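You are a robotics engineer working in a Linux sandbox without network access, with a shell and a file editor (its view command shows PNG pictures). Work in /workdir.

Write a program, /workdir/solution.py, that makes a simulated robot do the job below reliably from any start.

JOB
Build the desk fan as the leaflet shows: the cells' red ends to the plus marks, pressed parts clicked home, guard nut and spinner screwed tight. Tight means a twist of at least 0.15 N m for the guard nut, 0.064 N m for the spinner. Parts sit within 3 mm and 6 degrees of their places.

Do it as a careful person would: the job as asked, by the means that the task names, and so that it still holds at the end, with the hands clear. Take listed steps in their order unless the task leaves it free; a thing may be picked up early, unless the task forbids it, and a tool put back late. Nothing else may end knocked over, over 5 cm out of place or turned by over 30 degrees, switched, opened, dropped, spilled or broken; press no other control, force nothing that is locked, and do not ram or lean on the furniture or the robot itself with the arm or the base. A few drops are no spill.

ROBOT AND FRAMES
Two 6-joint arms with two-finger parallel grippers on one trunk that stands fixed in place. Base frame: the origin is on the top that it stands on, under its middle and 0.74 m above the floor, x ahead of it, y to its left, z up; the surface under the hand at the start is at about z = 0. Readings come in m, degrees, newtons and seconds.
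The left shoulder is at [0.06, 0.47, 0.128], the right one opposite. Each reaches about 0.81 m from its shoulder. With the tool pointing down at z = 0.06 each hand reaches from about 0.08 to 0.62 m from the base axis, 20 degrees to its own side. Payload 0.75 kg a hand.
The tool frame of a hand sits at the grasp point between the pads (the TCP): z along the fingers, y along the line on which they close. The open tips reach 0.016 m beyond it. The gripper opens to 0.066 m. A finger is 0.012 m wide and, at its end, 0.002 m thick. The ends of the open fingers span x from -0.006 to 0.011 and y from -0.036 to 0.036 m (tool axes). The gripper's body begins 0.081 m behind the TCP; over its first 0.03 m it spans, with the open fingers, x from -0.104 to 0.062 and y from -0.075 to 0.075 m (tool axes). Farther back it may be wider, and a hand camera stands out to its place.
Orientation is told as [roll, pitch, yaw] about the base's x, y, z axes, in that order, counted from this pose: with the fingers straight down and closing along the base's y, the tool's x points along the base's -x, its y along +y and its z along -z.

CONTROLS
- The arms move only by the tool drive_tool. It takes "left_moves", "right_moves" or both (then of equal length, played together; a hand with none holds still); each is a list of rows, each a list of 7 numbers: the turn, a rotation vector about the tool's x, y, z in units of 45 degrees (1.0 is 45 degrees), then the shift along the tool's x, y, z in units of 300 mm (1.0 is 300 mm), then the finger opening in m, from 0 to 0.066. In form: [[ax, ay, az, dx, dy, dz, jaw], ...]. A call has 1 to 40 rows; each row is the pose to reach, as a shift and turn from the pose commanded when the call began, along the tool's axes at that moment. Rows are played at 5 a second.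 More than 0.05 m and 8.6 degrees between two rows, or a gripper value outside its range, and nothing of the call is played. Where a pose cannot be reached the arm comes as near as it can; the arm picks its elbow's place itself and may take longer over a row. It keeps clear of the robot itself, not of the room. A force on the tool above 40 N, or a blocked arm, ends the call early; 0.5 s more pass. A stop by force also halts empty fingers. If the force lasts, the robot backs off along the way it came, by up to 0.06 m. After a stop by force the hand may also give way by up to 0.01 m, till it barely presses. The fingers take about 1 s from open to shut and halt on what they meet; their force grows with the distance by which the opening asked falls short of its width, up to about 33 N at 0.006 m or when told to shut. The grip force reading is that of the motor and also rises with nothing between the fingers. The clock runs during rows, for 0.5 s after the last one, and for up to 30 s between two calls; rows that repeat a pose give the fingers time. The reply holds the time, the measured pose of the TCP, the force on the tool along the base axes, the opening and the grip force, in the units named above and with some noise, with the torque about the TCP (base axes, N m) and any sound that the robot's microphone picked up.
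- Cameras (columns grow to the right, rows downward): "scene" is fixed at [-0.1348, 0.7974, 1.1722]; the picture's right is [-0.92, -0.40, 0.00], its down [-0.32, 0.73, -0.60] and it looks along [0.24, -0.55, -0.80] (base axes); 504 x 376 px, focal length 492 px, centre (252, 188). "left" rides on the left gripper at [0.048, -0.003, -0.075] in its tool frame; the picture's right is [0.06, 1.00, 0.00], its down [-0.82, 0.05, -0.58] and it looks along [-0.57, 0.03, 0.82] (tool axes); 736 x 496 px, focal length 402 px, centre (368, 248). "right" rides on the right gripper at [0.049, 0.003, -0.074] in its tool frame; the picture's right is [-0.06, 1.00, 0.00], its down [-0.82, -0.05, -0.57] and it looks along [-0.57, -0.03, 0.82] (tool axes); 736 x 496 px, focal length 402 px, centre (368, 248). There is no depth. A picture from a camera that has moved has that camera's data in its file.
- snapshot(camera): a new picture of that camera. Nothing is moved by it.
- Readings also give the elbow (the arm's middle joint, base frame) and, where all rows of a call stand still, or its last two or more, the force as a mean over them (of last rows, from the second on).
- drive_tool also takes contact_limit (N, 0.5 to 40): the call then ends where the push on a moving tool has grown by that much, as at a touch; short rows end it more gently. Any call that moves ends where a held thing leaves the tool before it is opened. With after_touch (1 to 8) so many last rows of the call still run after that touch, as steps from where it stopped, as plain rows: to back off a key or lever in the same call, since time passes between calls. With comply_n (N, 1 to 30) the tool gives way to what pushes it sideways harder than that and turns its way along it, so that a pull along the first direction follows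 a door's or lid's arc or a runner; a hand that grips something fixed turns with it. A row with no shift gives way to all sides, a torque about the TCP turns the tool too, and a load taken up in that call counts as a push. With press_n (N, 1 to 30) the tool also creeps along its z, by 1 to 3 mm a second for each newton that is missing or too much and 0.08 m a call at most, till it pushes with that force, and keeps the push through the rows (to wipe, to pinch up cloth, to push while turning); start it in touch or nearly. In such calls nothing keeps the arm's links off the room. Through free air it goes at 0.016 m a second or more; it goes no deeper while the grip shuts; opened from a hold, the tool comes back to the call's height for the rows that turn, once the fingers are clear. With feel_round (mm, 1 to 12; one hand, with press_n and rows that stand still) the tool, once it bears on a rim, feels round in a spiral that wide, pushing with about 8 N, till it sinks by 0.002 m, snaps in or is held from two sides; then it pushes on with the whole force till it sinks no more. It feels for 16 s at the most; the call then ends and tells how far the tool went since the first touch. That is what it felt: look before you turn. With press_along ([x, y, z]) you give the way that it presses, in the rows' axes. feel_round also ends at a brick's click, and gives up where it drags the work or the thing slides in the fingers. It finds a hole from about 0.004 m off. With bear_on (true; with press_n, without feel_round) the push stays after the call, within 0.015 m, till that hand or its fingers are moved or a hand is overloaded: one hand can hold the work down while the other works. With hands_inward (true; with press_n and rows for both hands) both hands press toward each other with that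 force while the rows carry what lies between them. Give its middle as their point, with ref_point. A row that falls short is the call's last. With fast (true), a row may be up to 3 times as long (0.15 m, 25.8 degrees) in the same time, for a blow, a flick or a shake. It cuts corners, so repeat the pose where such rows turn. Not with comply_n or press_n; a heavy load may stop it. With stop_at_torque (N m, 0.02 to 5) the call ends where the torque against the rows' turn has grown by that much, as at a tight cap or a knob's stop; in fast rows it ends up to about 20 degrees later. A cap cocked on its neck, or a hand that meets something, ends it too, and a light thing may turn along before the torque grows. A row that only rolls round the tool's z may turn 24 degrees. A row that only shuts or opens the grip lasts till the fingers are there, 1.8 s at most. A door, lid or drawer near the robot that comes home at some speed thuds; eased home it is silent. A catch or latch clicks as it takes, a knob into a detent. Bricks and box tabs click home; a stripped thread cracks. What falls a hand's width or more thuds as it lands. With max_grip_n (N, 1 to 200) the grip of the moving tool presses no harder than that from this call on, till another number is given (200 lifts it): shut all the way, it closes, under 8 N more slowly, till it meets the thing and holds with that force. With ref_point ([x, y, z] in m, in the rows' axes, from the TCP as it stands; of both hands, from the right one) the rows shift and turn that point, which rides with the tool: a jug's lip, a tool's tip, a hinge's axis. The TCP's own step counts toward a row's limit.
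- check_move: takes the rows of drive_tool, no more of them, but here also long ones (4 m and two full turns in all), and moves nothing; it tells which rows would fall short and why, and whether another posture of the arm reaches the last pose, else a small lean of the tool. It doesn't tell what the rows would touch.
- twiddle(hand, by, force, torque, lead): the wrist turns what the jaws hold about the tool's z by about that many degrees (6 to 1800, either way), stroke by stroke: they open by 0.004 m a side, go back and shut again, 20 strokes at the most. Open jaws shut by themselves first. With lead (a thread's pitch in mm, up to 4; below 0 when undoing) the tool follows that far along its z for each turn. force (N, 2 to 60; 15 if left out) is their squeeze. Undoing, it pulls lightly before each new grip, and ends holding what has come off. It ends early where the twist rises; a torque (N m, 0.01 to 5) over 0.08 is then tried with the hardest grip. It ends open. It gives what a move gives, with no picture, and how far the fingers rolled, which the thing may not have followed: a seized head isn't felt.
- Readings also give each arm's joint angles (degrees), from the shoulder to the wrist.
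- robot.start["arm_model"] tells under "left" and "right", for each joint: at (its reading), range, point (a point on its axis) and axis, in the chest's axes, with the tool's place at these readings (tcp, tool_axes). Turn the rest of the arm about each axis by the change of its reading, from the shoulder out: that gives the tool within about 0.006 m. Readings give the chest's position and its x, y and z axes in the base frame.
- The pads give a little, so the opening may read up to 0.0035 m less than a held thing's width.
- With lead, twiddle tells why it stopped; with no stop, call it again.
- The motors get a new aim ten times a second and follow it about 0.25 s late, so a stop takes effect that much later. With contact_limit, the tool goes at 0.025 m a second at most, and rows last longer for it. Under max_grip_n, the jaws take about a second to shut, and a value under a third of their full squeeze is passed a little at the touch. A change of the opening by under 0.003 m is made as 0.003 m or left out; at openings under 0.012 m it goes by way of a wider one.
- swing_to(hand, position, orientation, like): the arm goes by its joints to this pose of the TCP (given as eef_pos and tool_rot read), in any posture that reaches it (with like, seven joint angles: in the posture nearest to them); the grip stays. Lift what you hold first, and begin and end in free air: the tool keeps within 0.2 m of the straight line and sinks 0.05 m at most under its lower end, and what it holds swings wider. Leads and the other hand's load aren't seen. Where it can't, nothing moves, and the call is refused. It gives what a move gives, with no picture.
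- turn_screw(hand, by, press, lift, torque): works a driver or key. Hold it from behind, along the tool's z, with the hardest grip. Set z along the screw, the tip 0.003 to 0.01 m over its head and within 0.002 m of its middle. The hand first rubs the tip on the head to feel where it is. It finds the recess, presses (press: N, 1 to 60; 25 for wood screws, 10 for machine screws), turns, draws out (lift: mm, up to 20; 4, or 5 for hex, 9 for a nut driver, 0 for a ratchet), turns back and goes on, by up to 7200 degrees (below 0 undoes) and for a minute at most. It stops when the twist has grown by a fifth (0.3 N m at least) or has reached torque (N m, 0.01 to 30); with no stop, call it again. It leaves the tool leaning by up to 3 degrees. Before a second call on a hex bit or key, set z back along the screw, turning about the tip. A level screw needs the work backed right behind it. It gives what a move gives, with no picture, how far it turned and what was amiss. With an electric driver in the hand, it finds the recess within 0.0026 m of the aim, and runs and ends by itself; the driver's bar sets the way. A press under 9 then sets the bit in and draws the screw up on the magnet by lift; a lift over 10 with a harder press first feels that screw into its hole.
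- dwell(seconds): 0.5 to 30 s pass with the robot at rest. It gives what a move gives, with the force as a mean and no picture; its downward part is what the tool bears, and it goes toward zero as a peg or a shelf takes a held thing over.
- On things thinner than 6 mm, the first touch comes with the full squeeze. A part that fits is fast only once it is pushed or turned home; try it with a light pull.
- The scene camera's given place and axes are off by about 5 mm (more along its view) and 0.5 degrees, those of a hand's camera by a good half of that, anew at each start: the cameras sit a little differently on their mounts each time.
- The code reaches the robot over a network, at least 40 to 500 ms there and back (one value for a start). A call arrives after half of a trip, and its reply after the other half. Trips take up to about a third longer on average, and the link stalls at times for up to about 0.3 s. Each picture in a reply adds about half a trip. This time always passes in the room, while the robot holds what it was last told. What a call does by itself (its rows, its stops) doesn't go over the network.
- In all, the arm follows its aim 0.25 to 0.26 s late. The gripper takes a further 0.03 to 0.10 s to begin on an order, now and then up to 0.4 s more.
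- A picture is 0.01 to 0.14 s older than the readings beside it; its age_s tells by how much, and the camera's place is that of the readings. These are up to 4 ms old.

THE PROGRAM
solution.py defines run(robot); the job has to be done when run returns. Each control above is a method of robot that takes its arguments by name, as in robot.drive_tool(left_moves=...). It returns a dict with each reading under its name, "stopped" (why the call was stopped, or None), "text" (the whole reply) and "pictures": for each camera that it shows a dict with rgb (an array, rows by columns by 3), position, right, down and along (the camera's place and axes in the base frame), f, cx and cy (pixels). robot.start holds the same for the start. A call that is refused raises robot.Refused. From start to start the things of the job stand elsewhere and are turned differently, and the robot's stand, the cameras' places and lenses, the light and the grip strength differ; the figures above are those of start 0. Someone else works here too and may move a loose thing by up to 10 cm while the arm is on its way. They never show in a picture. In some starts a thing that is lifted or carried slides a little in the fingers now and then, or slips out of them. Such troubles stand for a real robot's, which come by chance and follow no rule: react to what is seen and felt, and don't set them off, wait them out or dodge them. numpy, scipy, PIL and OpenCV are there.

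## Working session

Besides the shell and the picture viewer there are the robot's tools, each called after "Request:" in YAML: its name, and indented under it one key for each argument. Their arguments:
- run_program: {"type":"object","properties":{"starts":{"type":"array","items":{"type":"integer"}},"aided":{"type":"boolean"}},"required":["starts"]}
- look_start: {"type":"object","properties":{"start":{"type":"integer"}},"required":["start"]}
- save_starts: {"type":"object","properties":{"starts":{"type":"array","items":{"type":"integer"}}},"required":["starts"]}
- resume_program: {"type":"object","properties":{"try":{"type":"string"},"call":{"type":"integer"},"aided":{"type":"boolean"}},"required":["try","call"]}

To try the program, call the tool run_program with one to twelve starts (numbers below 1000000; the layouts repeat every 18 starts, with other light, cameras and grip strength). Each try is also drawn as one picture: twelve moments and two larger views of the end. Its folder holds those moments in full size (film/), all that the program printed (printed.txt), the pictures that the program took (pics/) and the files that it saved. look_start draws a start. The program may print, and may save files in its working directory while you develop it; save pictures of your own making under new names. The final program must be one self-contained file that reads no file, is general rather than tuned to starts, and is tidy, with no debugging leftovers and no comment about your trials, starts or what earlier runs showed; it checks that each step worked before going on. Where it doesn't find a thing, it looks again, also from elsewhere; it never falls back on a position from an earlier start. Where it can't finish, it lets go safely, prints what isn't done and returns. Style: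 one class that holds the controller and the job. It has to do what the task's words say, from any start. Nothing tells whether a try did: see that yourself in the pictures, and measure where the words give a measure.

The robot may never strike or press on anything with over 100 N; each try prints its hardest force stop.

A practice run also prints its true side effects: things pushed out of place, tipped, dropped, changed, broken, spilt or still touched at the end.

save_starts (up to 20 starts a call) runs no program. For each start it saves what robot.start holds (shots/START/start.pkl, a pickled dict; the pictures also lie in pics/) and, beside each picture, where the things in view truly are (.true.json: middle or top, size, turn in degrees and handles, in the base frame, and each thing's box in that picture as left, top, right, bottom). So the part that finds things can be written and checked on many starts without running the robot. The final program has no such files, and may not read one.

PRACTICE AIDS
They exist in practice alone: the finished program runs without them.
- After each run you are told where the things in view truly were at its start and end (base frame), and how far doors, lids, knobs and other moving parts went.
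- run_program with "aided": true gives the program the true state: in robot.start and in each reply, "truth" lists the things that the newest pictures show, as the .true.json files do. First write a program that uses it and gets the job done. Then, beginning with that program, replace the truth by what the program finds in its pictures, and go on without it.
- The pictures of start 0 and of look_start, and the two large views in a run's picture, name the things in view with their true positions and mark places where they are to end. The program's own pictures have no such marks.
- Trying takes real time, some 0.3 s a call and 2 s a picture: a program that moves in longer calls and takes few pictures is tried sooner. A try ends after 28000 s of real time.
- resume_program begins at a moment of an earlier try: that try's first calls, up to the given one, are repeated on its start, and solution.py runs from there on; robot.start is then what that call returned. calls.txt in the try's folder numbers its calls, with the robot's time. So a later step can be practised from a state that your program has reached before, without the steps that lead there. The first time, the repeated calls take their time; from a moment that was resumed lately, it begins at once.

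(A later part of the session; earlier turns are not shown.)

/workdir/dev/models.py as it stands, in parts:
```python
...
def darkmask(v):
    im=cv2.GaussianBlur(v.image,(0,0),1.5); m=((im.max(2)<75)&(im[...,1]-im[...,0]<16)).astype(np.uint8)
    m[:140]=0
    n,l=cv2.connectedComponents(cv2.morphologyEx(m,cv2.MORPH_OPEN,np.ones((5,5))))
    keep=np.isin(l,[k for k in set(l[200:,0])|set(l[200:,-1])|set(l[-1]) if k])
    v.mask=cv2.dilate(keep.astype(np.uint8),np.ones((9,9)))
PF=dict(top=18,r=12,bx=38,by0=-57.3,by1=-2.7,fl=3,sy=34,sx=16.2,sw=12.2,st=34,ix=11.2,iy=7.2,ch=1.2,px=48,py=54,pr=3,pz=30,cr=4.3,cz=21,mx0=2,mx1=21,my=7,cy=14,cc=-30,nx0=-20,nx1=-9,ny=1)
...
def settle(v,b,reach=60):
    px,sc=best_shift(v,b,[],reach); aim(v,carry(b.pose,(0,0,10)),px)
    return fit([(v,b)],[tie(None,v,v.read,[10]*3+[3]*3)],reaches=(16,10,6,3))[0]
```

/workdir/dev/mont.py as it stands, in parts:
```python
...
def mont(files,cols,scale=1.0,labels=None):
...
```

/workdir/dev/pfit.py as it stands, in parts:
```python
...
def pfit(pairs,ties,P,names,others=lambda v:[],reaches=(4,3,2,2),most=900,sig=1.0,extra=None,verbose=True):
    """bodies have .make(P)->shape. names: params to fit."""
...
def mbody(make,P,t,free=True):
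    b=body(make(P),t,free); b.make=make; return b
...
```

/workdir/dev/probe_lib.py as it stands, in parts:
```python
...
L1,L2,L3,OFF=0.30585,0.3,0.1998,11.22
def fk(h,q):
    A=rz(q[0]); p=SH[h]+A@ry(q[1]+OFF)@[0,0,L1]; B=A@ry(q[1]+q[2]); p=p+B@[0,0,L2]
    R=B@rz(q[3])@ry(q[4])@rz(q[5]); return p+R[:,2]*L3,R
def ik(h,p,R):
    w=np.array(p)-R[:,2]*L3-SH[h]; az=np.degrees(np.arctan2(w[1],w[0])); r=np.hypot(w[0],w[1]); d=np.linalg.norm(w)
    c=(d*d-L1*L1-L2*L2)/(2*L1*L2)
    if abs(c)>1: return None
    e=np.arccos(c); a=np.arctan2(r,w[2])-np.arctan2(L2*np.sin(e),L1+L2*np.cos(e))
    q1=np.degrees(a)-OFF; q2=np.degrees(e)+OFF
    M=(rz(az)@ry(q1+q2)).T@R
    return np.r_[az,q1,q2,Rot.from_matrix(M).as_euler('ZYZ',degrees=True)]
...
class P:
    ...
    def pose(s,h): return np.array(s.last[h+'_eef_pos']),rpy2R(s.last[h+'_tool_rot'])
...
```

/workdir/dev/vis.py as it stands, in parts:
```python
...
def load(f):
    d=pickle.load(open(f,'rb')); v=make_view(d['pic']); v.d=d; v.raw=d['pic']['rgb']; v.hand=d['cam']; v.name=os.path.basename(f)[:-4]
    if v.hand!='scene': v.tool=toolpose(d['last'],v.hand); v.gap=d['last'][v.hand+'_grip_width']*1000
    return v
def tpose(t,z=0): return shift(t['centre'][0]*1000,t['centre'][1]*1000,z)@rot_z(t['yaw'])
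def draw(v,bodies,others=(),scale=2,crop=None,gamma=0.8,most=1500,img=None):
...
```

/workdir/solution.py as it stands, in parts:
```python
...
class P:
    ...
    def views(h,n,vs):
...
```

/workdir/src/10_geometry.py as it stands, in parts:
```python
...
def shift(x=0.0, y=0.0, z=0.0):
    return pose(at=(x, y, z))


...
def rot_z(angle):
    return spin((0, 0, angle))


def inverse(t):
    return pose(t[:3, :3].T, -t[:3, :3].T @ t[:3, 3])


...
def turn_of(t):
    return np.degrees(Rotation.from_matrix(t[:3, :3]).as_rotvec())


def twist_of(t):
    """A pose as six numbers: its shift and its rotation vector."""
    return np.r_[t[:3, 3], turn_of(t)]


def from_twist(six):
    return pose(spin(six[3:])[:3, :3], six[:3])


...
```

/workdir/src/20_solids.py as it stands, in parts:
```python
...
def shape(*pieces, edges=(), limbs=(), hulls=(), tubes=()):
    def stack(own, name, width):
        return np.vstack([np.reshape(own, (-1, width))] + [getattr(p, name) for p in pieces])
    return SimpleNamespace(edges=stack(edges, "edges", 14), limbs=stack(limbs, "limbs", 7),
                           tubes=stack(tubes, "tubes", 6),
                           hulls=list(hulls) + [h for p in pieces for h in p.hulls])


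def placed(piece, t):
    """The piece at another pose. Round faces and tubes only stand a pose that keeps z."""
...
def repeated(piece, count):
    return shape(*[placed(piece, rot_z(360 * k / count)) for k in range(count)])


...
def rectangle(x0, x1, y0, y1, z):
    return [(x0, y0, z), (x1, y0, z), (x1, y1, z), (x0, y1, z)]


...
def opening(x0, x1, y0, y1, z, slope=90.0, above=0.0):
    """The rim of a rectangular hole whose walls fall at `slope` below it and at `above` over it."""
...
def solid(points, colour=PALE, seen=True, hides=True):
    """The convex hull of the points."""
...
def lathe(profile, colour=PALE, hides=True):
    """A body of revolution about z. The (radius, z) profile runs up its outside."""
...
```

View /workdir/dev/m1.png

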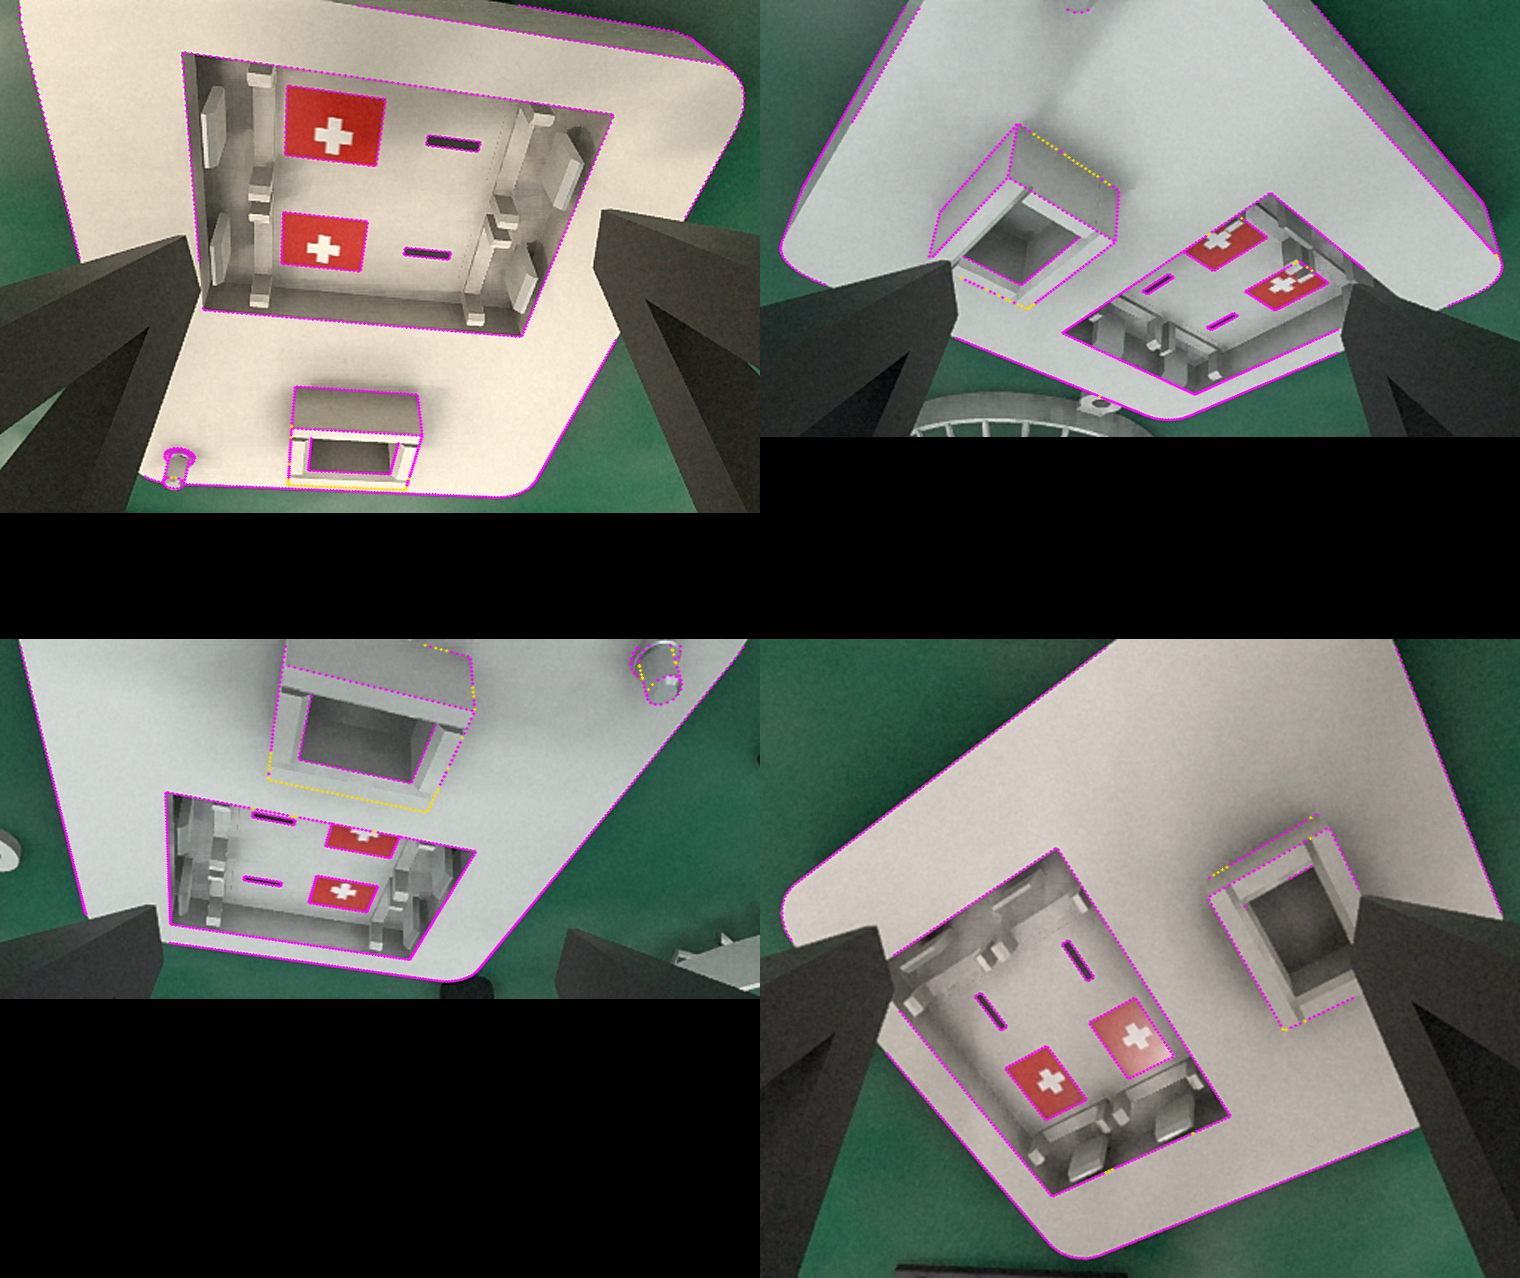

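```bash
cd /workdir/dev; cat > t5.py <<'E'
from models import *
import probe_lib as pl
from scipy.optimize import least_squares
PF.update(top=17.5,r=10.27,bx=37.82,by0=-57.28,by1=-2.57,fl=6.6,sy=32.98,sx=16.22,sw=12.24,st=31.38,ix=11.16,iy=7.19,ch=1.52,px=47.92,py=53.96,pr=2.78,pz=26.54,cr=4.11,cz=17.73,mx0=2.61,mx1=21.33,my=6.88,cy=13.48,cc=-29.93,nx0=-17.93,nx1=-6.93,ny=1.05)
out={}
for run,pat in(('005_start2','weighted_foot_*'),('005_start3','weighted_foot_*'),('003_start4','weighted_foot_*'),('004_start4','a0*')):
  for f in sorted(glob.glob(f'../runs/{run}/{pat}.pkl')):
    v=load(f); darkmask(v); t=v.d.get('thing',dict(centre=[.329,.073],yaw=83)); b=mbody(foot,PF,tpose(t,0.5),False); q=settle(v,b)
    if q.share>0.7: out.setdefault((run,v.hand),[]).append((v.name,v.read,v.pose,v.tool,np.sqrt(np.diag(v.doubt)),v.d['last'][v.hand+'_ft_force'],v.d.get('cmd')))
pickle.dump(out,open('calib.pkl','wb'))
for h in('left','right'):
    A=np.array([twist_of(inverse(x[3])@x[1]) for k,l in out.items() if k[1]==h for x in l]); print(h,np.median(A,0),A.std(0))
E
python3 t5.py; cat > t6.py <<'E'
from models import *
import probe_lib as pl
from scipy.optimize import least_squares
out=pickle.load(open('calib.pkl','rb'))
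def FK(h,q): p,R=pl.fk(h,q); return pose(R,p*1000)
def IK(h,T): return pl.ik(h,T[:3,3]/1000,T[:3,:3])
for key,L in out.items():
    if key[0][:3]=='004': continue
    h=key[1]; M=from_twist(np.median([twist_of(inverse(x[3])@x[1]) for k,l in out.items() if k[1]==h for x in l],0))
    Q=[IK(h,x[1]@inverse(M)) for x in L]
    def res(p,full=False):
        r=[]
        for x,q in zip(L,Q):
            C=FK(h,q+p[:6])@M@from_twist(p[6:12]); c0=L[0][2][:3,3]*[1,1,0]
            T=shift(p[12],p[13],p[14])@x[2]
            r.append(np.r_[C[:3,3]-T[:3,3],turn_of(C@inverse(T))*3])
        if full: return np.array(r)
        return np.r_[np.ravel(r),p[:6]/3,p[6:9]/4,p[9:12]/.4,p[12:]/.4]
    s=least_squares(res,np.zeros(15)); r=res(s.x,True); r[:,3:]/=3
    print(key,len(L),'dq',s.x[:6],'mount',s.x[6:12],'rms',r.std(0))
    # per-view joint errors given mount
    E=np.array([IK(h,shift(*s.x[12:])@x[2]@inverse(M@from_twist(s.x[6:12])))-q for x,q in zip(L,Q)])
    print('  joint err std',E.std(0))
    if key==('005_start2','left') or key==('005_start3','left'):
        for q,e in zip(Q,E): print('   ',np.round(q),e)
E
python3 t6.py
```

```text
left [ 47.28  -2.68 -74.52 -28.05 -26.43  83.59] [0.37 0.33 0.21 0.06 0.05 0.04]
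right [ 47.92   2.94 -74.43 -26.85 -28.47  90.2 ] [0.5  0.43 0.19 0.06 0.08 0.05]
('005_start2', 'left') 17 dq [-0.65  0.11  0.16  1.54 -0.85 -3.51] mount [ 0.7  -0.24  2.32  0.19 -0.12 -0.16] rms [0.35 0.33 0.2  0.06 0.06 0.03]
  joint err std [0.05 0.14 0.26 0.06 0.18 0.06]
    [-66.  26.  79.   6.  75.  69.] [-0.59  0.1   0.11  1.53 -0.77 -3.47]
    [ -62.   20.   75.  -16.   78. -116.] [-0.75  0.    0.34  1.63 -1.03 -3.58]
    [-60.  28.  76.  -9.  77. 100.] [-0.67  0.2  -0.06  1.61 -0.69 -3.53]
    [-57.  42.  36.  -9. 108. 127.] [-0.63  0.25 -0.1   1.53 -0.69 -3.52]
    [ -75.   49.   34.    4.  104. -143.] [-0.61  0.43 -0.51  1.49 -0.42 -3.43]
    [ -71.   46.   24.   -2.  107. -153.] [-0.65  0.05  0.2   1.54 -0.84 -3.47]
    [-68.  37.  50.   0. 109.   0.] [-0.63 -0.07  0.45  1.5  -1.06 -3.5 ]
    [-80.  21.  72.   8.  87. -83.] [-0.58  0.09  0.21  1.45 -0.9  -3.48]
    [-58.  23.  62.  -4.  94.  89.] [-0.73  0.    0.35  1.58 -1.   -3.61]
    [-71.  20.  74.  15.  72. 134.] [-0.74 -0.08  0.49  1.69 -1.04 -3.66]
    [-67.  41.  48.  -4. 111. -12.] [-0.66  0.03  0.24  1.55 -0.93 -3.51]
    [-66.  23.  58.   3. 104.  37.] [-0.69  0.33 -0.16  1.58 -0.6  -3.51]
    [-69.  23.  69.  -6.  95. -47.] [-0.64  0.04  0.31  1.51 -1.   -3.46]
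    [-62.  19.  79.   2.  84.  59.] [-0.65  0.11  0.24  1.59 -0.94 -3.55]
    [ -76.   36.   59.    8.   90. -125.] [-0.64  0.33 -0.22  1.5  -0.59 -3.49]
    [-73.  21.  85.  20.  64. 120.] [-0.63  0.16  0.07  1.48 -0.77 -3.5 ]
    [ -78.   28.   75.    6.   78. -100.] [-0.66  0.17  0.01  1.52 -0.75 -3.53]
('005_start2', 'right') 18 dq [-1.28 -0.16  0.05  2.39  1.11 -0.6 ] mount [-0.68  2.69  3.06 -0.01 -0.06 -0.05] rms [0.37 0.42 0.51 0.13 0.12 0.07]
  joint err std [0.08 0.29 0.53 0.13 0.34 0.15]
('005_start3', 'left') 20 dq [-0.13 -0.73  0.77 -1.77 -2.27  0.95] mount [-2.65 -0.65  3.07  0.27 -0.06  0.  ] rms [0.77 1.48 0.79 0.2  0.13 0.05]
  joint err std [0.17 1.03 2.1  0.32 1.06 0.68]
    [-64.  19.  92.   7.  71.  68.] [-0.1  -0.63  0.68 -1.91 -2.3   1.05]
    [ -59.   12.   86.  -16.   75. -114.] [-0.26 -1.01  1.15 -1.43 -2.6   0.82]
    [-71.  13.  95.  20.  61. 118.] [-0.42 -0.41  0.21 -1.64 -1.62  0.73]
    [ -76.   20.   87.    6.   73. -102.] [-0.29 -0.69  0.65 -1.74 -2.12  0.79]
    [-57.  20.  88.  -9.  73. 102.] [-0.07 -0.76  0.91 -1.89 -2.55  1.14]
    [-77.  11. 102.  16.  62. -70.] [-0.41 -0.66  0.57 -1.58 -1.9   0.62]
    [-54.  30.  57.  -9.  99. 129.] [ 0.01 -1.2   1.68 -1.82 -2.93  1.14]
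    [ -73.   33.   58.    4.   94. -143.] [-0.15 -0.79  0.92 -1.89 -2.33  0.91]
    [ -69.   30.   52.   -2.   95. -152.] [-0.11 -1.39  1.78 -1.77 -2.87  0.95]
    [-66.  26.  67.   0. 102.   0.] [ 0.01 -0.75  0.92 -1.85 -2.42  1.08]
    [-79.  13.  83.   8.  84. -84.] [-0.3  -0.5   0.35 -1.69 -1.92  0.73]
    [-55.  14.  75.  -4.  90.  90.] [-0.09 -0.84  0.99 -1.73 -2.47  0.98]
    [ -74.   34.   51.   -0.   95. -139.] [ 0.01 -1.09  1.19 -1.95 -2.55  0.99]
    [-69.  12.  85.  15.  69. 133.] [-0.46 -0.57  0.48 -1.4  -1.79  0.62]
    [-64.  31.  66.  -3. 103. -11.] [ 0.05 -0.93  1.25 -1.98 -2.74  1.16]
    [-43.  59.  20. -27. 123. 125.] [ 0.21 -5.38 10.35 -0.47 -6.92  3.97]
    [-64.  14.  71.   3. 100.  37.] [-0.2  -0.56  0.6  -1.71 -2.21  0.8 ]
    [-67.  13.  80.  -6.  92. -47.] [-0.07 -0.71  0.72 -1.81 -2.28  1.01]
    [-59.  11.  89.   2.  81.  60.] [-0.08 -0.75  0.71 -1.81 -2.22  1.02]
    [ -74.   27.   74.    8.   84. -127.] [-0.26 -0.66  0.69 -1.87 -2.11  0.84]
('005_start3', 'right') 10 dq [ 2.71  1.32 -0.65 -6.34 -1.47  1.75] mount [-0.82  2.89  0.5   0.22 -0.07 -0.  ] rms [1.89 0.76 1.33 0.3  0.7  0.11]Traceback (most recent call last):
  File "/workdir/dev/t6.py", line 22, in <module>
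    E=np.array([IK(h,shift(*s.x[12:])@x[2]@inverse(M@from_twist(s.x[6:12])))-q for x,q in zip(L,Q)])
                ~~~~~~~~~~~~~~~~~~~~~~~~~~~~~~~~~~~~~~~~~~~~~~~~~~~~~~~~~~~~^~
TypeError: unsupported operand type(s) for -: 'NoneType' and 'float'
```

```bash
cd /workdir/dev; cat > t6.py <<'E'
from models import *
import probe_lib as pl
from scipy.optimize import least_squares
out=pickle.load(open('calib.pkl','rb'))
def FK(h,q): p,R=pl.fk(h,q); return pose(R,p*1000)
def IK(h,T): return pl.ik(h,T[:3,3]/1000,T[:3,:3])
for key,L in out.items():
    h=key[1]; M=from_twist(np.median([twist_of(inverse(x[3])@x[1]) for k,l in out.items() if k[1]==h for x in l],0))
    if key[0][:3]=='004':
        M=M@from_twist([0.5,3,1,0,0,0])@shift(0,0,0)
        for x in L[::3][:20]+L[60:]:
            Tt=x[2]@inverse(M); Tr=x[1]@inverse(M); A=rot_z(-55)[:3,:3]
            print(x[0],np.round(A.T@(Tr[:3,3]-[319,88,90]),1),'true-read',np.round(A.T@(Tt[:3,3]-Tr[:3,3]),1),np.round(A.T@turn_of(Tt@inverse(Tr)),2),np.round(A.T@x[5]))
        continue
    Q=[IK(h,x[1]@inverse(M)) for x in L]
    def res(p,full=False):
        r=[]
        for x,q in zip(L,Q):
            g=np.array([0,np.sin(np.radians(q[1]+11))*p[16],np.sin(np.radians(q[1]+q[2]))*p[17],0,np.sin(np.radians(q[1]+q[2]+q[4]))*p[18],0])
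            C=FK(h,q+p[:6]+g)@M@from_twist(p[6:12]); c0=np.array([242,50,0.])
            T=shift(*(p[12:15]+c0))@rot_z(p[15])@shift(*-c0)@x[2]
            r.append(np.r_[C[:3,3]-T[:3,3],turn_of(C@inverse(T))*3])
        if full: return np.array(r)
        return np.r_[np.ravel(r),p[:6]/3,p[6:9]/4,p[9:12]/.4,p[12:15]/.4,p[15]/.3,p[16:]/1]
    s=least_squares(res,np.zeros(19),loss='soft_l1'); r=res(s.x,True); r[:,3:]/=3
    print(key,len(L),'dq',s.x[:6],'mount',s.x[6:12],'foot',s.x[12:16],'sag',s.x[16:],'rms',r.std(0))
    if key[0]=='005_start3' and h=='right':
        for q,e,x in zip(Q,r,L): print('   ',np.round(q),e,x[4][:3])
E
python3 t6.py
```

```text
('005_start2', 'left') 17 dq [-0.66  0.14  0.04  1.54 -0.84 -3.44] mount [ 0.79 -0.28  2.34  0.19 -0.12 -0.14] foot [-0.    0.07  0.02 -0.1 ] sag [-0.06  0.11  0.09] rms [0.33 0.32 0.17 0.07 0.06 0.02]
('005_start2', 'right') 18 dq [-1.3  -0.29  0.27  2.41  1.09 -0.37] mount [-0.4   2.5   3.41  0.   -0.07 -0.05] foot [ 0.03  0.22  0.11 -0.26] sag [ 0.07 -0.17  0.04] rms [0.3  0.33 0.54 0.11 0.09 0.07]
('005_start3', 'left') 20 dq [-0.3  -0.57  0.48 -1.77 -2.35  1.87] mount [-1.69 -0.27  2.61  0.26 -0.05  0.02] foot [ 0.3  -2.24  0.13 -1.11] sag [ 0.04  0.18 -0.11] rms [0.49 0.9  0.71 0.11 0.08 0.04]
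('005_start3', 'right') 10 dq [ 2.81  1.19 -0.75 -6.48 -1.67  1.46] mount [-1.37  3.2   0.84  0.41 -0.07 -0.  ] foot [-0.03 -0.32 -0.05  0.41] sag [ 0.04  0.27 -0.13] rms [1.91 0.64 1.31 0.26 0.73 0.09]
    [ 68.  17.  85.   5.  60. -17.] [0.19 0.24 0.81 0.1  0.07 0.03] [0.76 0.85 0.25]
    [  46.   40.   62.   32.   82. -101.] [ 0.04 -0.46 -3.25 -0.1   0.2   0.07] [1.26 0.65 0.95]
    [ 67.  43.  34.  20.  89. 128.] [-0.67 -0.83 -0.43 -0.05  0.04 -0.02] [1.72 1.67 0.31]
    [ 66.  28.  61.  -1.  93. -33.] [ 0.68 -0.23 -0.17  0.09  0.05 -0.04] [1.29 1.43 0.42]
    [  65.   57.   26.    7.   99. -104.] [-6.02 -1.83  1.94  0.84 -2.35 -0.02] [0.65 0.87 0.19]
    [ 55.  26.  86.  31.  58. -76.] [ 0.52 -0.12 -0.96 -0.01  0.15  0.01] [0.55 0.34 0.18]
    [75. 25. 69. -5. 77. 26.] [-0.49  0.29  1.02  0.05  0.05  0.  ] [0.98 0.78 0.29]
    [ 68.  54.  18.  11. 106. 100.] [ 0.14  0.45  0.07 -0.07 -0.01  0.29] [1.15 1.03 0.28]
    [ 70.  44.  48.  -1.  92. -24.] [-0.37  0.12 -0.57  0.07  0.02  0.02] [0.55 0.55 0.14]
    [ 66.  28.  58.  -2.  98. -36.] [ 1.06 -0.34  0.09  0.02  0.01 -0.04] [1.55 1.63 0.47]
('003_start4', 'left') 10 dq [ 0.52  0.44 -0.34  0.28  2.42  0.73] mount [ 1.07 -1.69 -4.27  0.13 -0.14 -0.09] foot [-0.08  0.01  0.01  0.9 ] sag [-0.19 -0.52  0.21] rms [0.21 0.17 0.3  0.14 0.06 0.08]
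a000 [-2.5  1.3  4.8] true-read [-7.2  6.1  4.2] [ 0.17  2.08 -1.21] [2. 1. 5.]
a003 [-4.1  0.7  9.5] true-read [-6.9  6.   4.6] [ 0.15  2.07 -1.19] [-10.  -0.  -4.]
a006 [-4.4  0.2 13.1] true-read [-6.9  6.1  4.6] [ 0.19  2.09 -1.19] [ 2. -0.  0.]
a009 [-2.   0.   9.3] true-read [-6.9  6.   4.3] [ 0.17  2.07 -1.21] [ 4. -1.  5.]
a012 [-2.3 -0.4 -0.7] true-read [-6.9  6.3  4.6] [ 0.17  2.08 -1.24] [2. 1. 6.]
a015 [ -1.8  -0.  -12.7] true-read [-6.8  6.   4.3] [ 0.17  2.08 -1.27] [ 3. -0.  4.]
a018 [ -5.7  -0.4 -12.6] true-read [-6.6  6.3  4.5] [ 0.15  2.06 -1.23] [-6. -0. -5.]
a021 [-0.6 -0.3 -0.9] true-read [-6.8  6.1  4.4] [ 0.17  2.07 -1.2 ] [-10.   0.  -3.]
a024 [11.9 -0.5  4.1] true-read [-6.9  6.1  4.4] [ 0.16  2.09 -1.2 ] [-15.   0.  -2.]
a027 [ 8.8 -0.3 -5.8] true-read [-6.6  6.   4.9] [ 0.13  2.03 -1.22] [12.  1.  1.]
a030 [ -2.9  -0.4 -10.4] true-read [-6.7  6.2  4.6] [ 0.13  2.09 -1.22] [18.  0. -0.]
a033 [-14.7  -0.2  -9.7] true-read [-6.6  6.2  4.4] [ 0.13  2.05 -1.23] [16. -0.  0.]
a036 [-21.4  -0.3  -7.1] true-read [-6.8  6.5  4.7] [ 0.16  2.19 -1.25] [-4. -0. -3.]
a039 [-8.5 -0.5  2.3] true-read [-7.1  6.3  4.2] [ 0.21  2.08 -1.2 ] [-13.   1.  -2.]
a042 [-4.   5.8  3.6] true-read [-7.   6.1  4.2] [ 0.15  2.09 -1.22] [-12.  -0.  -1.]
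a045 [-3.9 17.9  3.4] true-read [-6.9  5.9  4.5] [ 0.13  2.23 -1.2 ] [-2.  0.  1.]
a048 [-3.6  8.4  3. ] true-read [-6.8  5.9  4.3] [ 0.11  2.11 -1.23] [-7.  1. -0.]
a051 [-3.3 -2.9  2.3] true-read [-7.   6.2  4.6] [ 0.18  2.04 -1.22] [-5. -0.  1.]
a054 [ -3.5 -14.3   2.3] true-read [-6.9  6.4  4.2] [ 0.25  2.04 -1.21] [3. 0. 3.]
a057 [ -3.1 -14.5   1.8] true-read [-7.2  6.3  4.4] [ 0.27  2.05 -1.2 ] [-0. -0.  2.]
a060 [-3.2 -1.4  1.1] true-read [-7.2  5.9  4.5] [ 0.18  2.05 -1.23] [ 2. -0.  2.]
a061 [-6.2 -1.3  9.3] true-read [-6.9  6.2  4.6] [ 0.17  2.07 -1.19] [-12.   0.  -3.]
```

```bash
cd /workdir/dev
cat >> models.py <<'E'
PF.update(top=17.5,r=10.27,bx=37.82,by0=-57.28,by1=-2.57,fl=6.6,sy=32.98,sx=16.22,sw=12.24,st=31.38,ix=11.16,iy=7.19,ch=1.52,px=47.92,py=53.96,pr=2.78,pz=26.54,cr=4.11,cz=17.73,mx0=2.61,mx1=21.33,my=6.88,cy=13.48,cc=-29.93,nx0=-17.93,nx1=-6.93,ny=1.05)
PY=dict(tx=11,ty=7,z0=12,z1=20,L=35,W=11,xi=27,zs=44,sl=4.2,zt=57,zr=59,yr=7,zc=56)
def yoke(P):
    p=SimpleNamespace(**P)
    prong=solid([(x,y,z) for x in(p.xi,p.L) for y,z in((p.sl,p.zs),(p.W,p.zs),(p.W,p.zt),(p.yr,p.zr),(p.sl,p.zc))])
    prong.edges=prong.edges[np.abs(prong.edges[:,2]-p.zs)>0.01]
    prong2=solid([(x,-y,z) for x in(p.xi,p.L) for y,z in((p.sl,p.zs),(p.W,p.zs),(p.W,p.zt),(p.yr,p.zr),(p.sl,p.zc))])
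    prong2.edges=prong2.edges[np.abs(prong2.edges[:,2]-p.zs)>0.01]
    arm=box(p.xi,p.L,-p.W,p.W,p.z1,p.zs); e=arm.edges
    arm.edges=e[((np.abs(e[:,2]-p.zs)>0.01)|(np.abs(e[:,1])<p.sl))&((e[:,2]>p.z1+.01)|(e[:,0]<p.xi+.01))]
    bar=box(-p.L,p.L,-p.W,p.W,p.z0,p.z1); e=bar.edges; bar.edges=e[(e[:,2]<p.z1-.01)|(np.abs(e[:,0])<p.xi)]
    return shape(box(-p.tx,p.tx,-p.ty,p.ty,0,p.z0),bar,repeated(shape(arm,prong,prong2),2))
PP=dict(r0=22,z0=4,R=26,H=42,c=1,L=37,tw=4,tz0=19,tz1=27,bx=11,by=14,bz=45,nr=10,nz=56,nc=1,sr=2.5,sz=88)
def pod(P):
    p=SimpleNamespace(**P)
    return shape(lathe([(0,0),(p.r0,0),(p.R,p.z0),(p.R,p.H-p.c),(p.R-p.c,p.H),(0,p.H)]),repeated(box(p.R-.5,p.L,-p.tw,p.tw,p.tz0,p.tz1),2),
        box(-p.bx,p.bx,-p.by,p.by,p.H,p.bz),lathe([(0,p.bz),(p.nr,p.bz),(p.nr,p.nz-p.nc),(p.nr-p.nc,p.nz),(0,p.nz)]),lathe([(0,p.nz),(p.sr,p.nz),(p.sr,p.sz-1),(p.sr-1,p.sz),(0,p.sz)],ANY))
PB=dict(R=66,Ri=63,z0=12,z1=32,hr=24,hz=3,hx=11.2,hy=14.2,L=85,ew=9,e0=28,e1=32,px=76,cr=3.5,cz=36,pr=2.5,pz=45)
def back(P):
    p=SimpleNamespace(**P)
    ear=box(p.R-.5,p.L,-p.ew,p.ew,p.e0,p.e1); ear.edges=ear.edges[ear.edges[:,0]>p.R]
    pin=placed(lathe([(0,p.e1),(p.cr,p.e1),(p.cr,p.cz),(p.pr,p.cz),(p.pr,p.pz),(0,p.pz)]),shift(p.px))
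    return shape(lathe([(p.Ri,p.z1-1),(p.Ri,p.z0),(p.R,p.z0),(p.R,p.z1),(p.Ri,p.z1),(p.Ri,p.z0+1)]),lathe([(15,0),(p.hr,0),(p.hr,p.hz),(15,p.hz)]),opening(-p.hx,p.hx,-p.hy,p.hy,p.hz),repeated(shape(ear,pin),2))
PG=dict(R=66,Ri=63,z1=10,hr=19,h0=28,hz=35,px=76,er=9.5,ei=4,ez=4,pr=4.5,pz=42)
def front(P):
    p=SimpleNamespace(**P)
    ear=placed(lathe([(p.ei,p.ez-1),(p.ei,0),(p.er,0),(p.er,p.ez),(p.ei,p.ez),(p.ei,1)]),shift(p.px))
    return shape(lathe([(p.Ri,p.z1-1),(p.Ri,0),(p.R,0),(p.R,p.z1),(p.Ri,p.z1),(p.Ri,1)]),lathe([(0,p.h0),(p.hr,p.h0),(p.hr,p.hz),(0,p.hz)]),lathe([(0,p.hz),(p.pr,p.hz),(p.pr,p.pz),(0,p.pz)]),repeated(ear,2))
def puck(colour):
    def f(P):
        p=SimpleNamespace(**P); i=P.get('ri',0)
        return lathe([(i,p.H-1)]*(i>0)+[(i,0),(p.R-p.c0,0),(p.R,p.c0),(p.R,p.H-p.c),(p.R-p.c,p.H),(i,p.H)]+[(i,1)]*(i>0),colour)
    return f
PL=dict(a=40,b=29.5,z0=6,H=19,c=.7,ia=37,ib=27)
def lid(P):
    p=SimpleNamespace(**P)
    return shape(solid(rectangle(-p.a,p.a,-p.b,p.b,p.z0)+rectangle(-p.a,p.a,-p.b,p.b,p.H-p.c)+rectangle(-p.a+p.c,p.a-p.c,-p.b+p.c,p.b-p.c,p.H)))
PC=dict(R=9.1,L=32.5,z=23.5,c=.6,L2=32)
def cell(P):
    p=SimpleNamespace(**P)
    a=lathe([(0,-p.L),(p.R-p.c,-p.L),(p.R,-p.L+p.c),(p.R,p.z)],BLUE); b=lathe([(p.R,p.z),(p.R,p.L2-p.c),(p.R-p.c,p.L2),(0,p.L2)],RED)
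    ring=lathe([(p.R,p.z-1),(p.R,p.z),(p.R,p.z+1)],ANY,False); ring.edges[:,12]=1; ring.limbs=ring.limbs[:0]
    return shape(a,b,ring)
E
cat > t7.py <<'E'
from models import *
ims=[]
for name,mk,P,ks in(('yoke',yoke,PY,(0,8,9)),('motor_pod',pod,PP,(2,8,10)),('back_guard',back,PB,(0,8,9)),('front_guard',front,PG,(2,9,8))):
    pairs=[];ties=[]
    for f in sorted(glob.glob(f'../runs/003_start4/{name}_[0-9]*.pkl'),key=lambda f:int(f.split('_')[-1][:-4])):
        v=load(f); darkmask(v); t=v.d['thing']
        if name=='front_guard': t=dict(centre=[.409,-.145],yaw=-88) if 0 else t
        b=mbody(mk,P,tpose(t),False); q=settle(v,b,70)
        pairs.append((v,b)); ties.append(tie(None,v,v.read,[6]*3+[3]*3))
    print(name); pfit(pairs,ties,P,list(P),reaches=(12,10,8,6,5,4,3,3,2,2),sig=1.5)
    print(np.array([turn_of(inverse(v.read)@v.pose) for v,b in pairs]).T)
    ims+=[draw(pairs[k][0],[pairs[k][1]],scale=520,crop='auto',most=700) for k in ks]
cv2.imwrite('m1.png',mont(ims[:6],3)); cv2.imwrite('m2.png',mont(ims[6:],3))
E
time python3 t7.py
```

```text
yoke
tx=10.88(±0.2), ty=6.76(±0.2), z0=13.29(±0.3), z1=19.71(±0.3), L=34.59(±0.3), W=10.81, xi=26.71(±0.2), zs=43.69(±0.4), sl=4.19, zt=56.69(±0.4), zr=56.63(±0.4), yr=6.18, zc=54.69(±0.4)
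share [0.97 0.94 0.95 0.95 0.96 0.96 0.95 0.93 0.93 0.93 0.95 0.92] rms 0.35
[[-0.5  -0.51  0.26  0.52  0.53  0.16  0.49  0.33  0.16  0.55 -0.37  0.56]
 [ 0.3  -0.15 -0.44 -0.19  0.22  0.44 -0.56  0.5   0.5   0.1  -0.18  0.12]
 [ 0.02 -0.43 -0.57 -0.3  -0.07  0.1  -0.24 -0.04  0.02 -0.37 -0.4  -0.35]]
motor_pod
r0=23.26(±0.4), z0=6.28(±0.5), R=25.59(±0.2), H=40.89(±0.4), c=0.01, L=36.51(±0.2), tw=3.98, tz0=16.81(±0.4), tz1=25.97(±0.4), bx=10.78, by=13.73, bz=43.65(±0.4), nr=10.57, nz=55.44(±0.4), nc=-0.03, sr=2.41, sz=85.36(±0.6)
share [0.85 0.83 0.84 0.82 0.8  0.83 0.75 0.69 0.86 0.89 0.88 0.93] rms 0.38
[[-0.12 -0.1   0.36  0.87  0.83  0.28  0.42  0.16  0.74  0.78 -0.07  1.02]
 [ 0.24 -0.29 -0.54 -0.32  0.14  0.47 -0.52  0.51  0.39 -0.28 -0.09 -0.59]
 [ 0.12 -0.2  -0.29 -0.11  0.21  0.35 -0.05  0.19  0.04 -0.27 -0.03 -0.4 ]]
back_guard
R=66.03(±0.4), Ri=62.83(±0.4), z0=13.08(±0.2), z1=29.20(±0.2), hr=26.70(±0.2), hz=0.23(±0.2), hx=11.24, hy=14.22, L=84.90(±0.5), ew=8.94, e0=24.65(±0.3), e1=28.87(±0.2), px=76.96(±0.5), cr=3.28, cz=33.83(±0.3), pr=2.55, pz=41.31(±0.3)
share [0.94 0.95 0.9  0.93 0.92 0.94 0.92 0.97 0.97 0.97 0.97] rms 0.25
[[-1.51  0.39  2.07  1.72 -0.37 -1.82 -1.53 -0.58  2.19  0.21  2.18]
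 [-1.71 -2.23 -1.11  0.59  1.03 -0.14  0.48  0.97 -0.79 -2.61 -1.06]
 [-0.18 -0.66  0.24  1.42  1.74  1.04  1.7   1.43  0.79 -0.64  0.61]]
front_guard
R=64.50(±0.4), Ri=61.43(±0.4), z1=11.77, hr=18.48, h0=23.78(±0.3), hz=34.73(±0.3), px=75.17(±0.5), er=8.33, ei=3.71, ez=3.99(±0.2), pr=4.61, pz=39.89(±0.4)
share [0.93 0.94 0.94 0.95 0.95 0.92 0.95 0.7  0.31 0.94 0.37] rms 0.46
[[-0.23 -0.19  0.32  0.79  0.72  0.23  0.04 -7.66 -6.53 -0.21 -9.49]
 [ 0.31 -0.15 -0.32 -0.05  0.38  0.52  0.52  4.21  7.23  2.02  7.54]
 [-0.1  -0.44 -0.51 -0.4  -0.09  0.13 -0.21 -0.52  3.8  -1.24  0.  ]]
real	0m32.598s
user	0m32.122s
sys	0m0.479s
```

View /workdir/dev/m1.png

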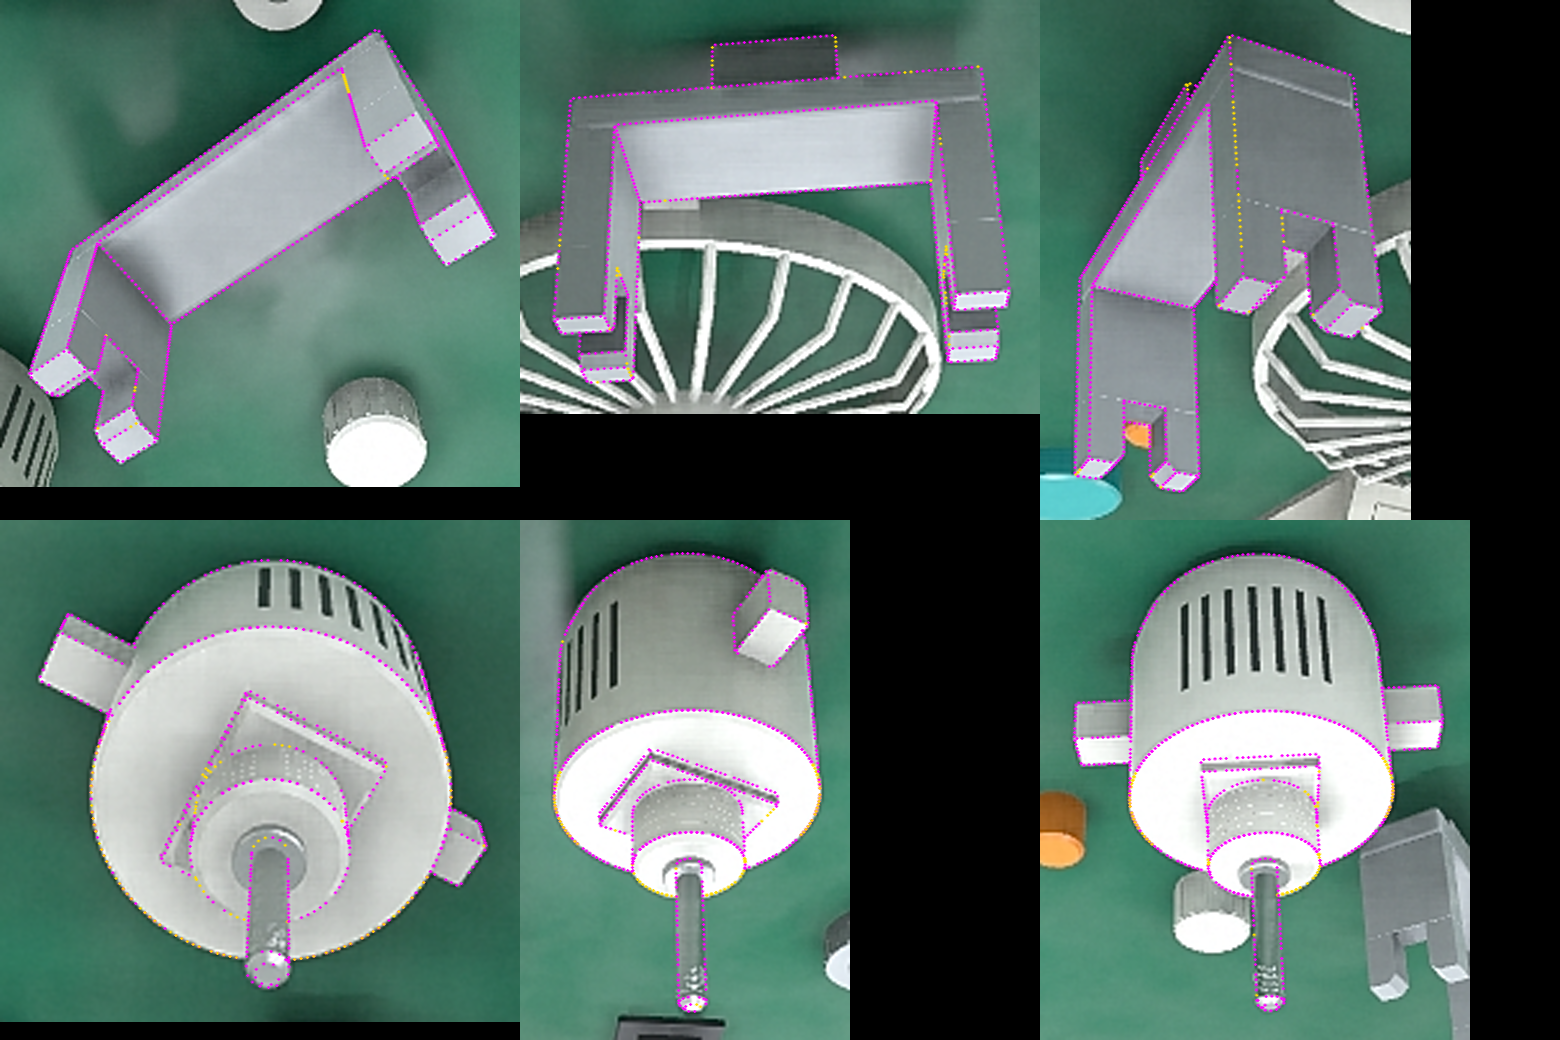

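View /workdir/dev/m2.png

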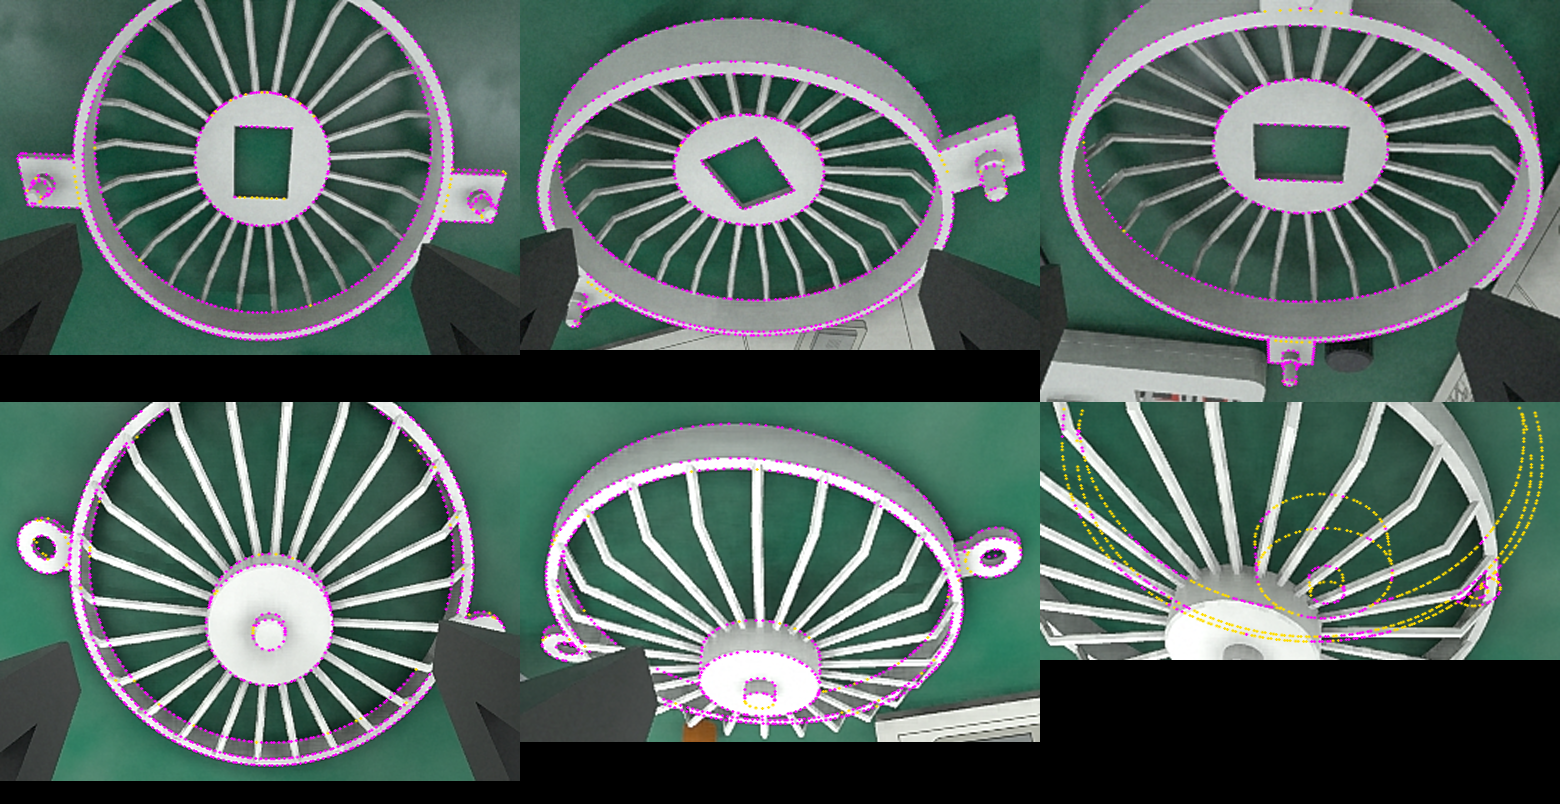

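Request:
save_starts:
  starts: [18,19,21,25,32,36,39,43,50,118,1003,5007]

```text
shots/18: start.pkl, pics/000_scene.true.json, pics/000_right.true.json, pics/000_left.true.json
shots/19: start.pkl, pics/000_scene.true.json, pics/000_right.true.json, pics/000_left.true.json
shots/21: start.pkl, pics/000_scene.true.json, pics/000_right.true.json, pics/000_left.true.json
shots/25: start.pkl, pics/000_scene.true.json, pics/000_right.true.json, pics/000_left.true.json
shots/32: start.pkl, pics/000_scene.true.json, pics/000_right.true.json, pics/000_left.true.json
shots/36: start.pkl, pics/000_scene.true.json, pics/000_right.true.json, pics/000_left.true.json
shots/39: start.pkl, pics/000_scene.true.json, pics/000_right.true.json, pics/000_left.true.json
shots/43: start.pkl, pics/000_scene.true.json, pics/000_right.true.json, pics/000_left.true.json
shots/50: start.pkl, pics/000_scene.true.json, pics/000_right.true.json, pics/000_left.true.json
shots/118: start.pkl, pics/000_scene.true.json, pics/000_right.true.json, pics/000_left.true.json
shots/1003: start.pkl, pics/000_scene.true.json, pics/000_right.true.json, pics/000_left.true.json
shots/5007: start.pkl, pics/000_scene.true.json, pics/000_right.true.json, pics/000_left.true.json
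```

```bash
cd /workdir; python3 - <<'E'
import json,os
def things(i):
    d={}
    for c in ['scene','left','right']:
        for t in json.load(open(f'shots/{i}/pics/000_{c}.true.json'))['things']: d[(t['name'],tuple(t['centre']))]=t
    return list(d.values())
for i in range(18):
    for t in things(i):
        if t['foot_top_z'][0]>0.0005 or t['tilt']: print(i,t)
for i in [18,19,21,25,32,36,39,43,50,118,1003,5007]:
    a={(t['name'],tuple(t['centre']),t['yaw']) for t in things(i)}; b={(t['name'],tuple(t['centre']),t['yaw']) for t in things(i%18)}
    print(i,i%18,len(a&b),sorted(a-b)[:3],sorted(b-a)[:3])
print({t['name'] for i in range(18) for t in things(i)})
E
```

```text
3 {'name': 'long cell', 'centre': [0.175, 0.224, 0.009], 'size': [0.065, 0.018, 0.018], 'yaw': -67.0, 'tilt': 43, 'foot_top_z': [-0.003, 0.022]}
7 {'name': 'long cell', 'centre': [0.255, 0.205, 0.013], 'size': [0.065, 0.018, 0.018], 'yaw': -90.0, 'tilt': 0, 'foot_top_z': [0.004, 0.022]}
14 {'name': 'long cell', 'centre': [0.203, 0.215, 0.013], 'size': [0.065, 0.018, 0.018], 'yaw': -77.0, 'tilt': 0, 'foot_top_z': [0.004, 0.022]}
18 0 15 [('rim clip', (0.246, -0.142, 0.007), 133.0)] [('long cell rest', (0.275, 0.205, 0.004), -90.0)]
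19 1 11 [('motor pod', (0.294, -0.214, 0.044), 99.0), ('rim clip', (0.214, -0.308, 0.007), -2.0), ('three-blade propeller', (0.492, 0.447, 0.01), -124.0)] [('long cell rest', (0.275, 0.205, 0.004), -90.0), ('motor pod', (0.294, -0.215, 0.044), 99.0), ('rim clip', (0.214, -0.309, 0.007), -2.0)]
21 3 15 [('rim clip', (0.245, -0.234, 0.007), 103.0)] [('yoke rest', (0.275, -0.065, 0.006), -90.0)]
25 7 11 [('desk fan leaflet', (0.592, 0.054, 0.133), -90.0), ('front guard', (0.398, -0.116, 0.021), -98.0), ('guard nut', (0.359, -0.307, 0.006), 106.0)] [('front guard', (0.398, -0.117, 0.021), -98.0), ('guard nut', (0.359, -0.308, 0.006), 106.0), ('long cell rest', (0.275, 0.205, 0.004), -90.0)]
32 14 16 [] []
36 0 15 [('desk fan leaflet', (0.589, 0.07, 0.133), -90.0)] [('long cell rest', (0.275, 0.205, 0.004), -90.0)]
39 3 10 [('centre cap', (0.259, -0.172, 0.005), 85.0), ('long cell', (0.065, 0.122, 0.009), 89.0), ('long cell', (0.176, 0.224, 0.009), -67.0)] [('centre cap', (0.259, -0.171, 0.005), 85.0), ('long cell', (0.065, 0.123, 0.009), 89.0), ('long cell', (0.175, 0.224, 0.009), -67.0)]
43 7 12 [('front guard', (0.398, -0.116, 0.021), -98.0), ('guard nut', (0.359, -0.307, 0.006), 106.0), ('rim clip', (0.336, -0.248, 0.007), 42.0)] [('front guard', (0.398, -0.117, 0.021), -98.0), ('guard nut', (0.359, -0.308, 0.006), 106.0), ('long cell rest', (0.275, 0.205, 0.004), -90.0)]
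50 14 16 [] []
118 10 13 [('front guard', (0.456, -0.109, 0.021), 91.0), ('rim clip', (0.379, -0.417, 0.007), 3.0), ('three-blade propeller', (0.522, 0.424, 0.01), 101.0)] [('front guard', (0.456, -0.11, 0.021), 91.0), ('rim clip', (0.378, -0.417, 0.007), 3.0), ('three-blade propeller', (0.523, 0.423, 0.01), 101.0)]
1003 13 15 [('yoke rest', (0.325, -0.115, 0.006), -90.0)] [('rim clip', (0.296, -0.459, 0.007), 50.0)]
5007 3 15 [('rim clip', (0.245, -0.234, 0.007), 103.0)] [('long cell rest', (0.284, 0.211, 0.004), -85.0)]
{'speed knob', 'rim clip', 'battery lid', 'guard nut', 'three-blade propeller', 'yoke rest', 'yoke', 'desk fan leaflet', 'weighted foot', 'long cell', 'long cell rest', 'motor pod', 'back guard', 'centre cap', 'spinner', 'front guard'}
```

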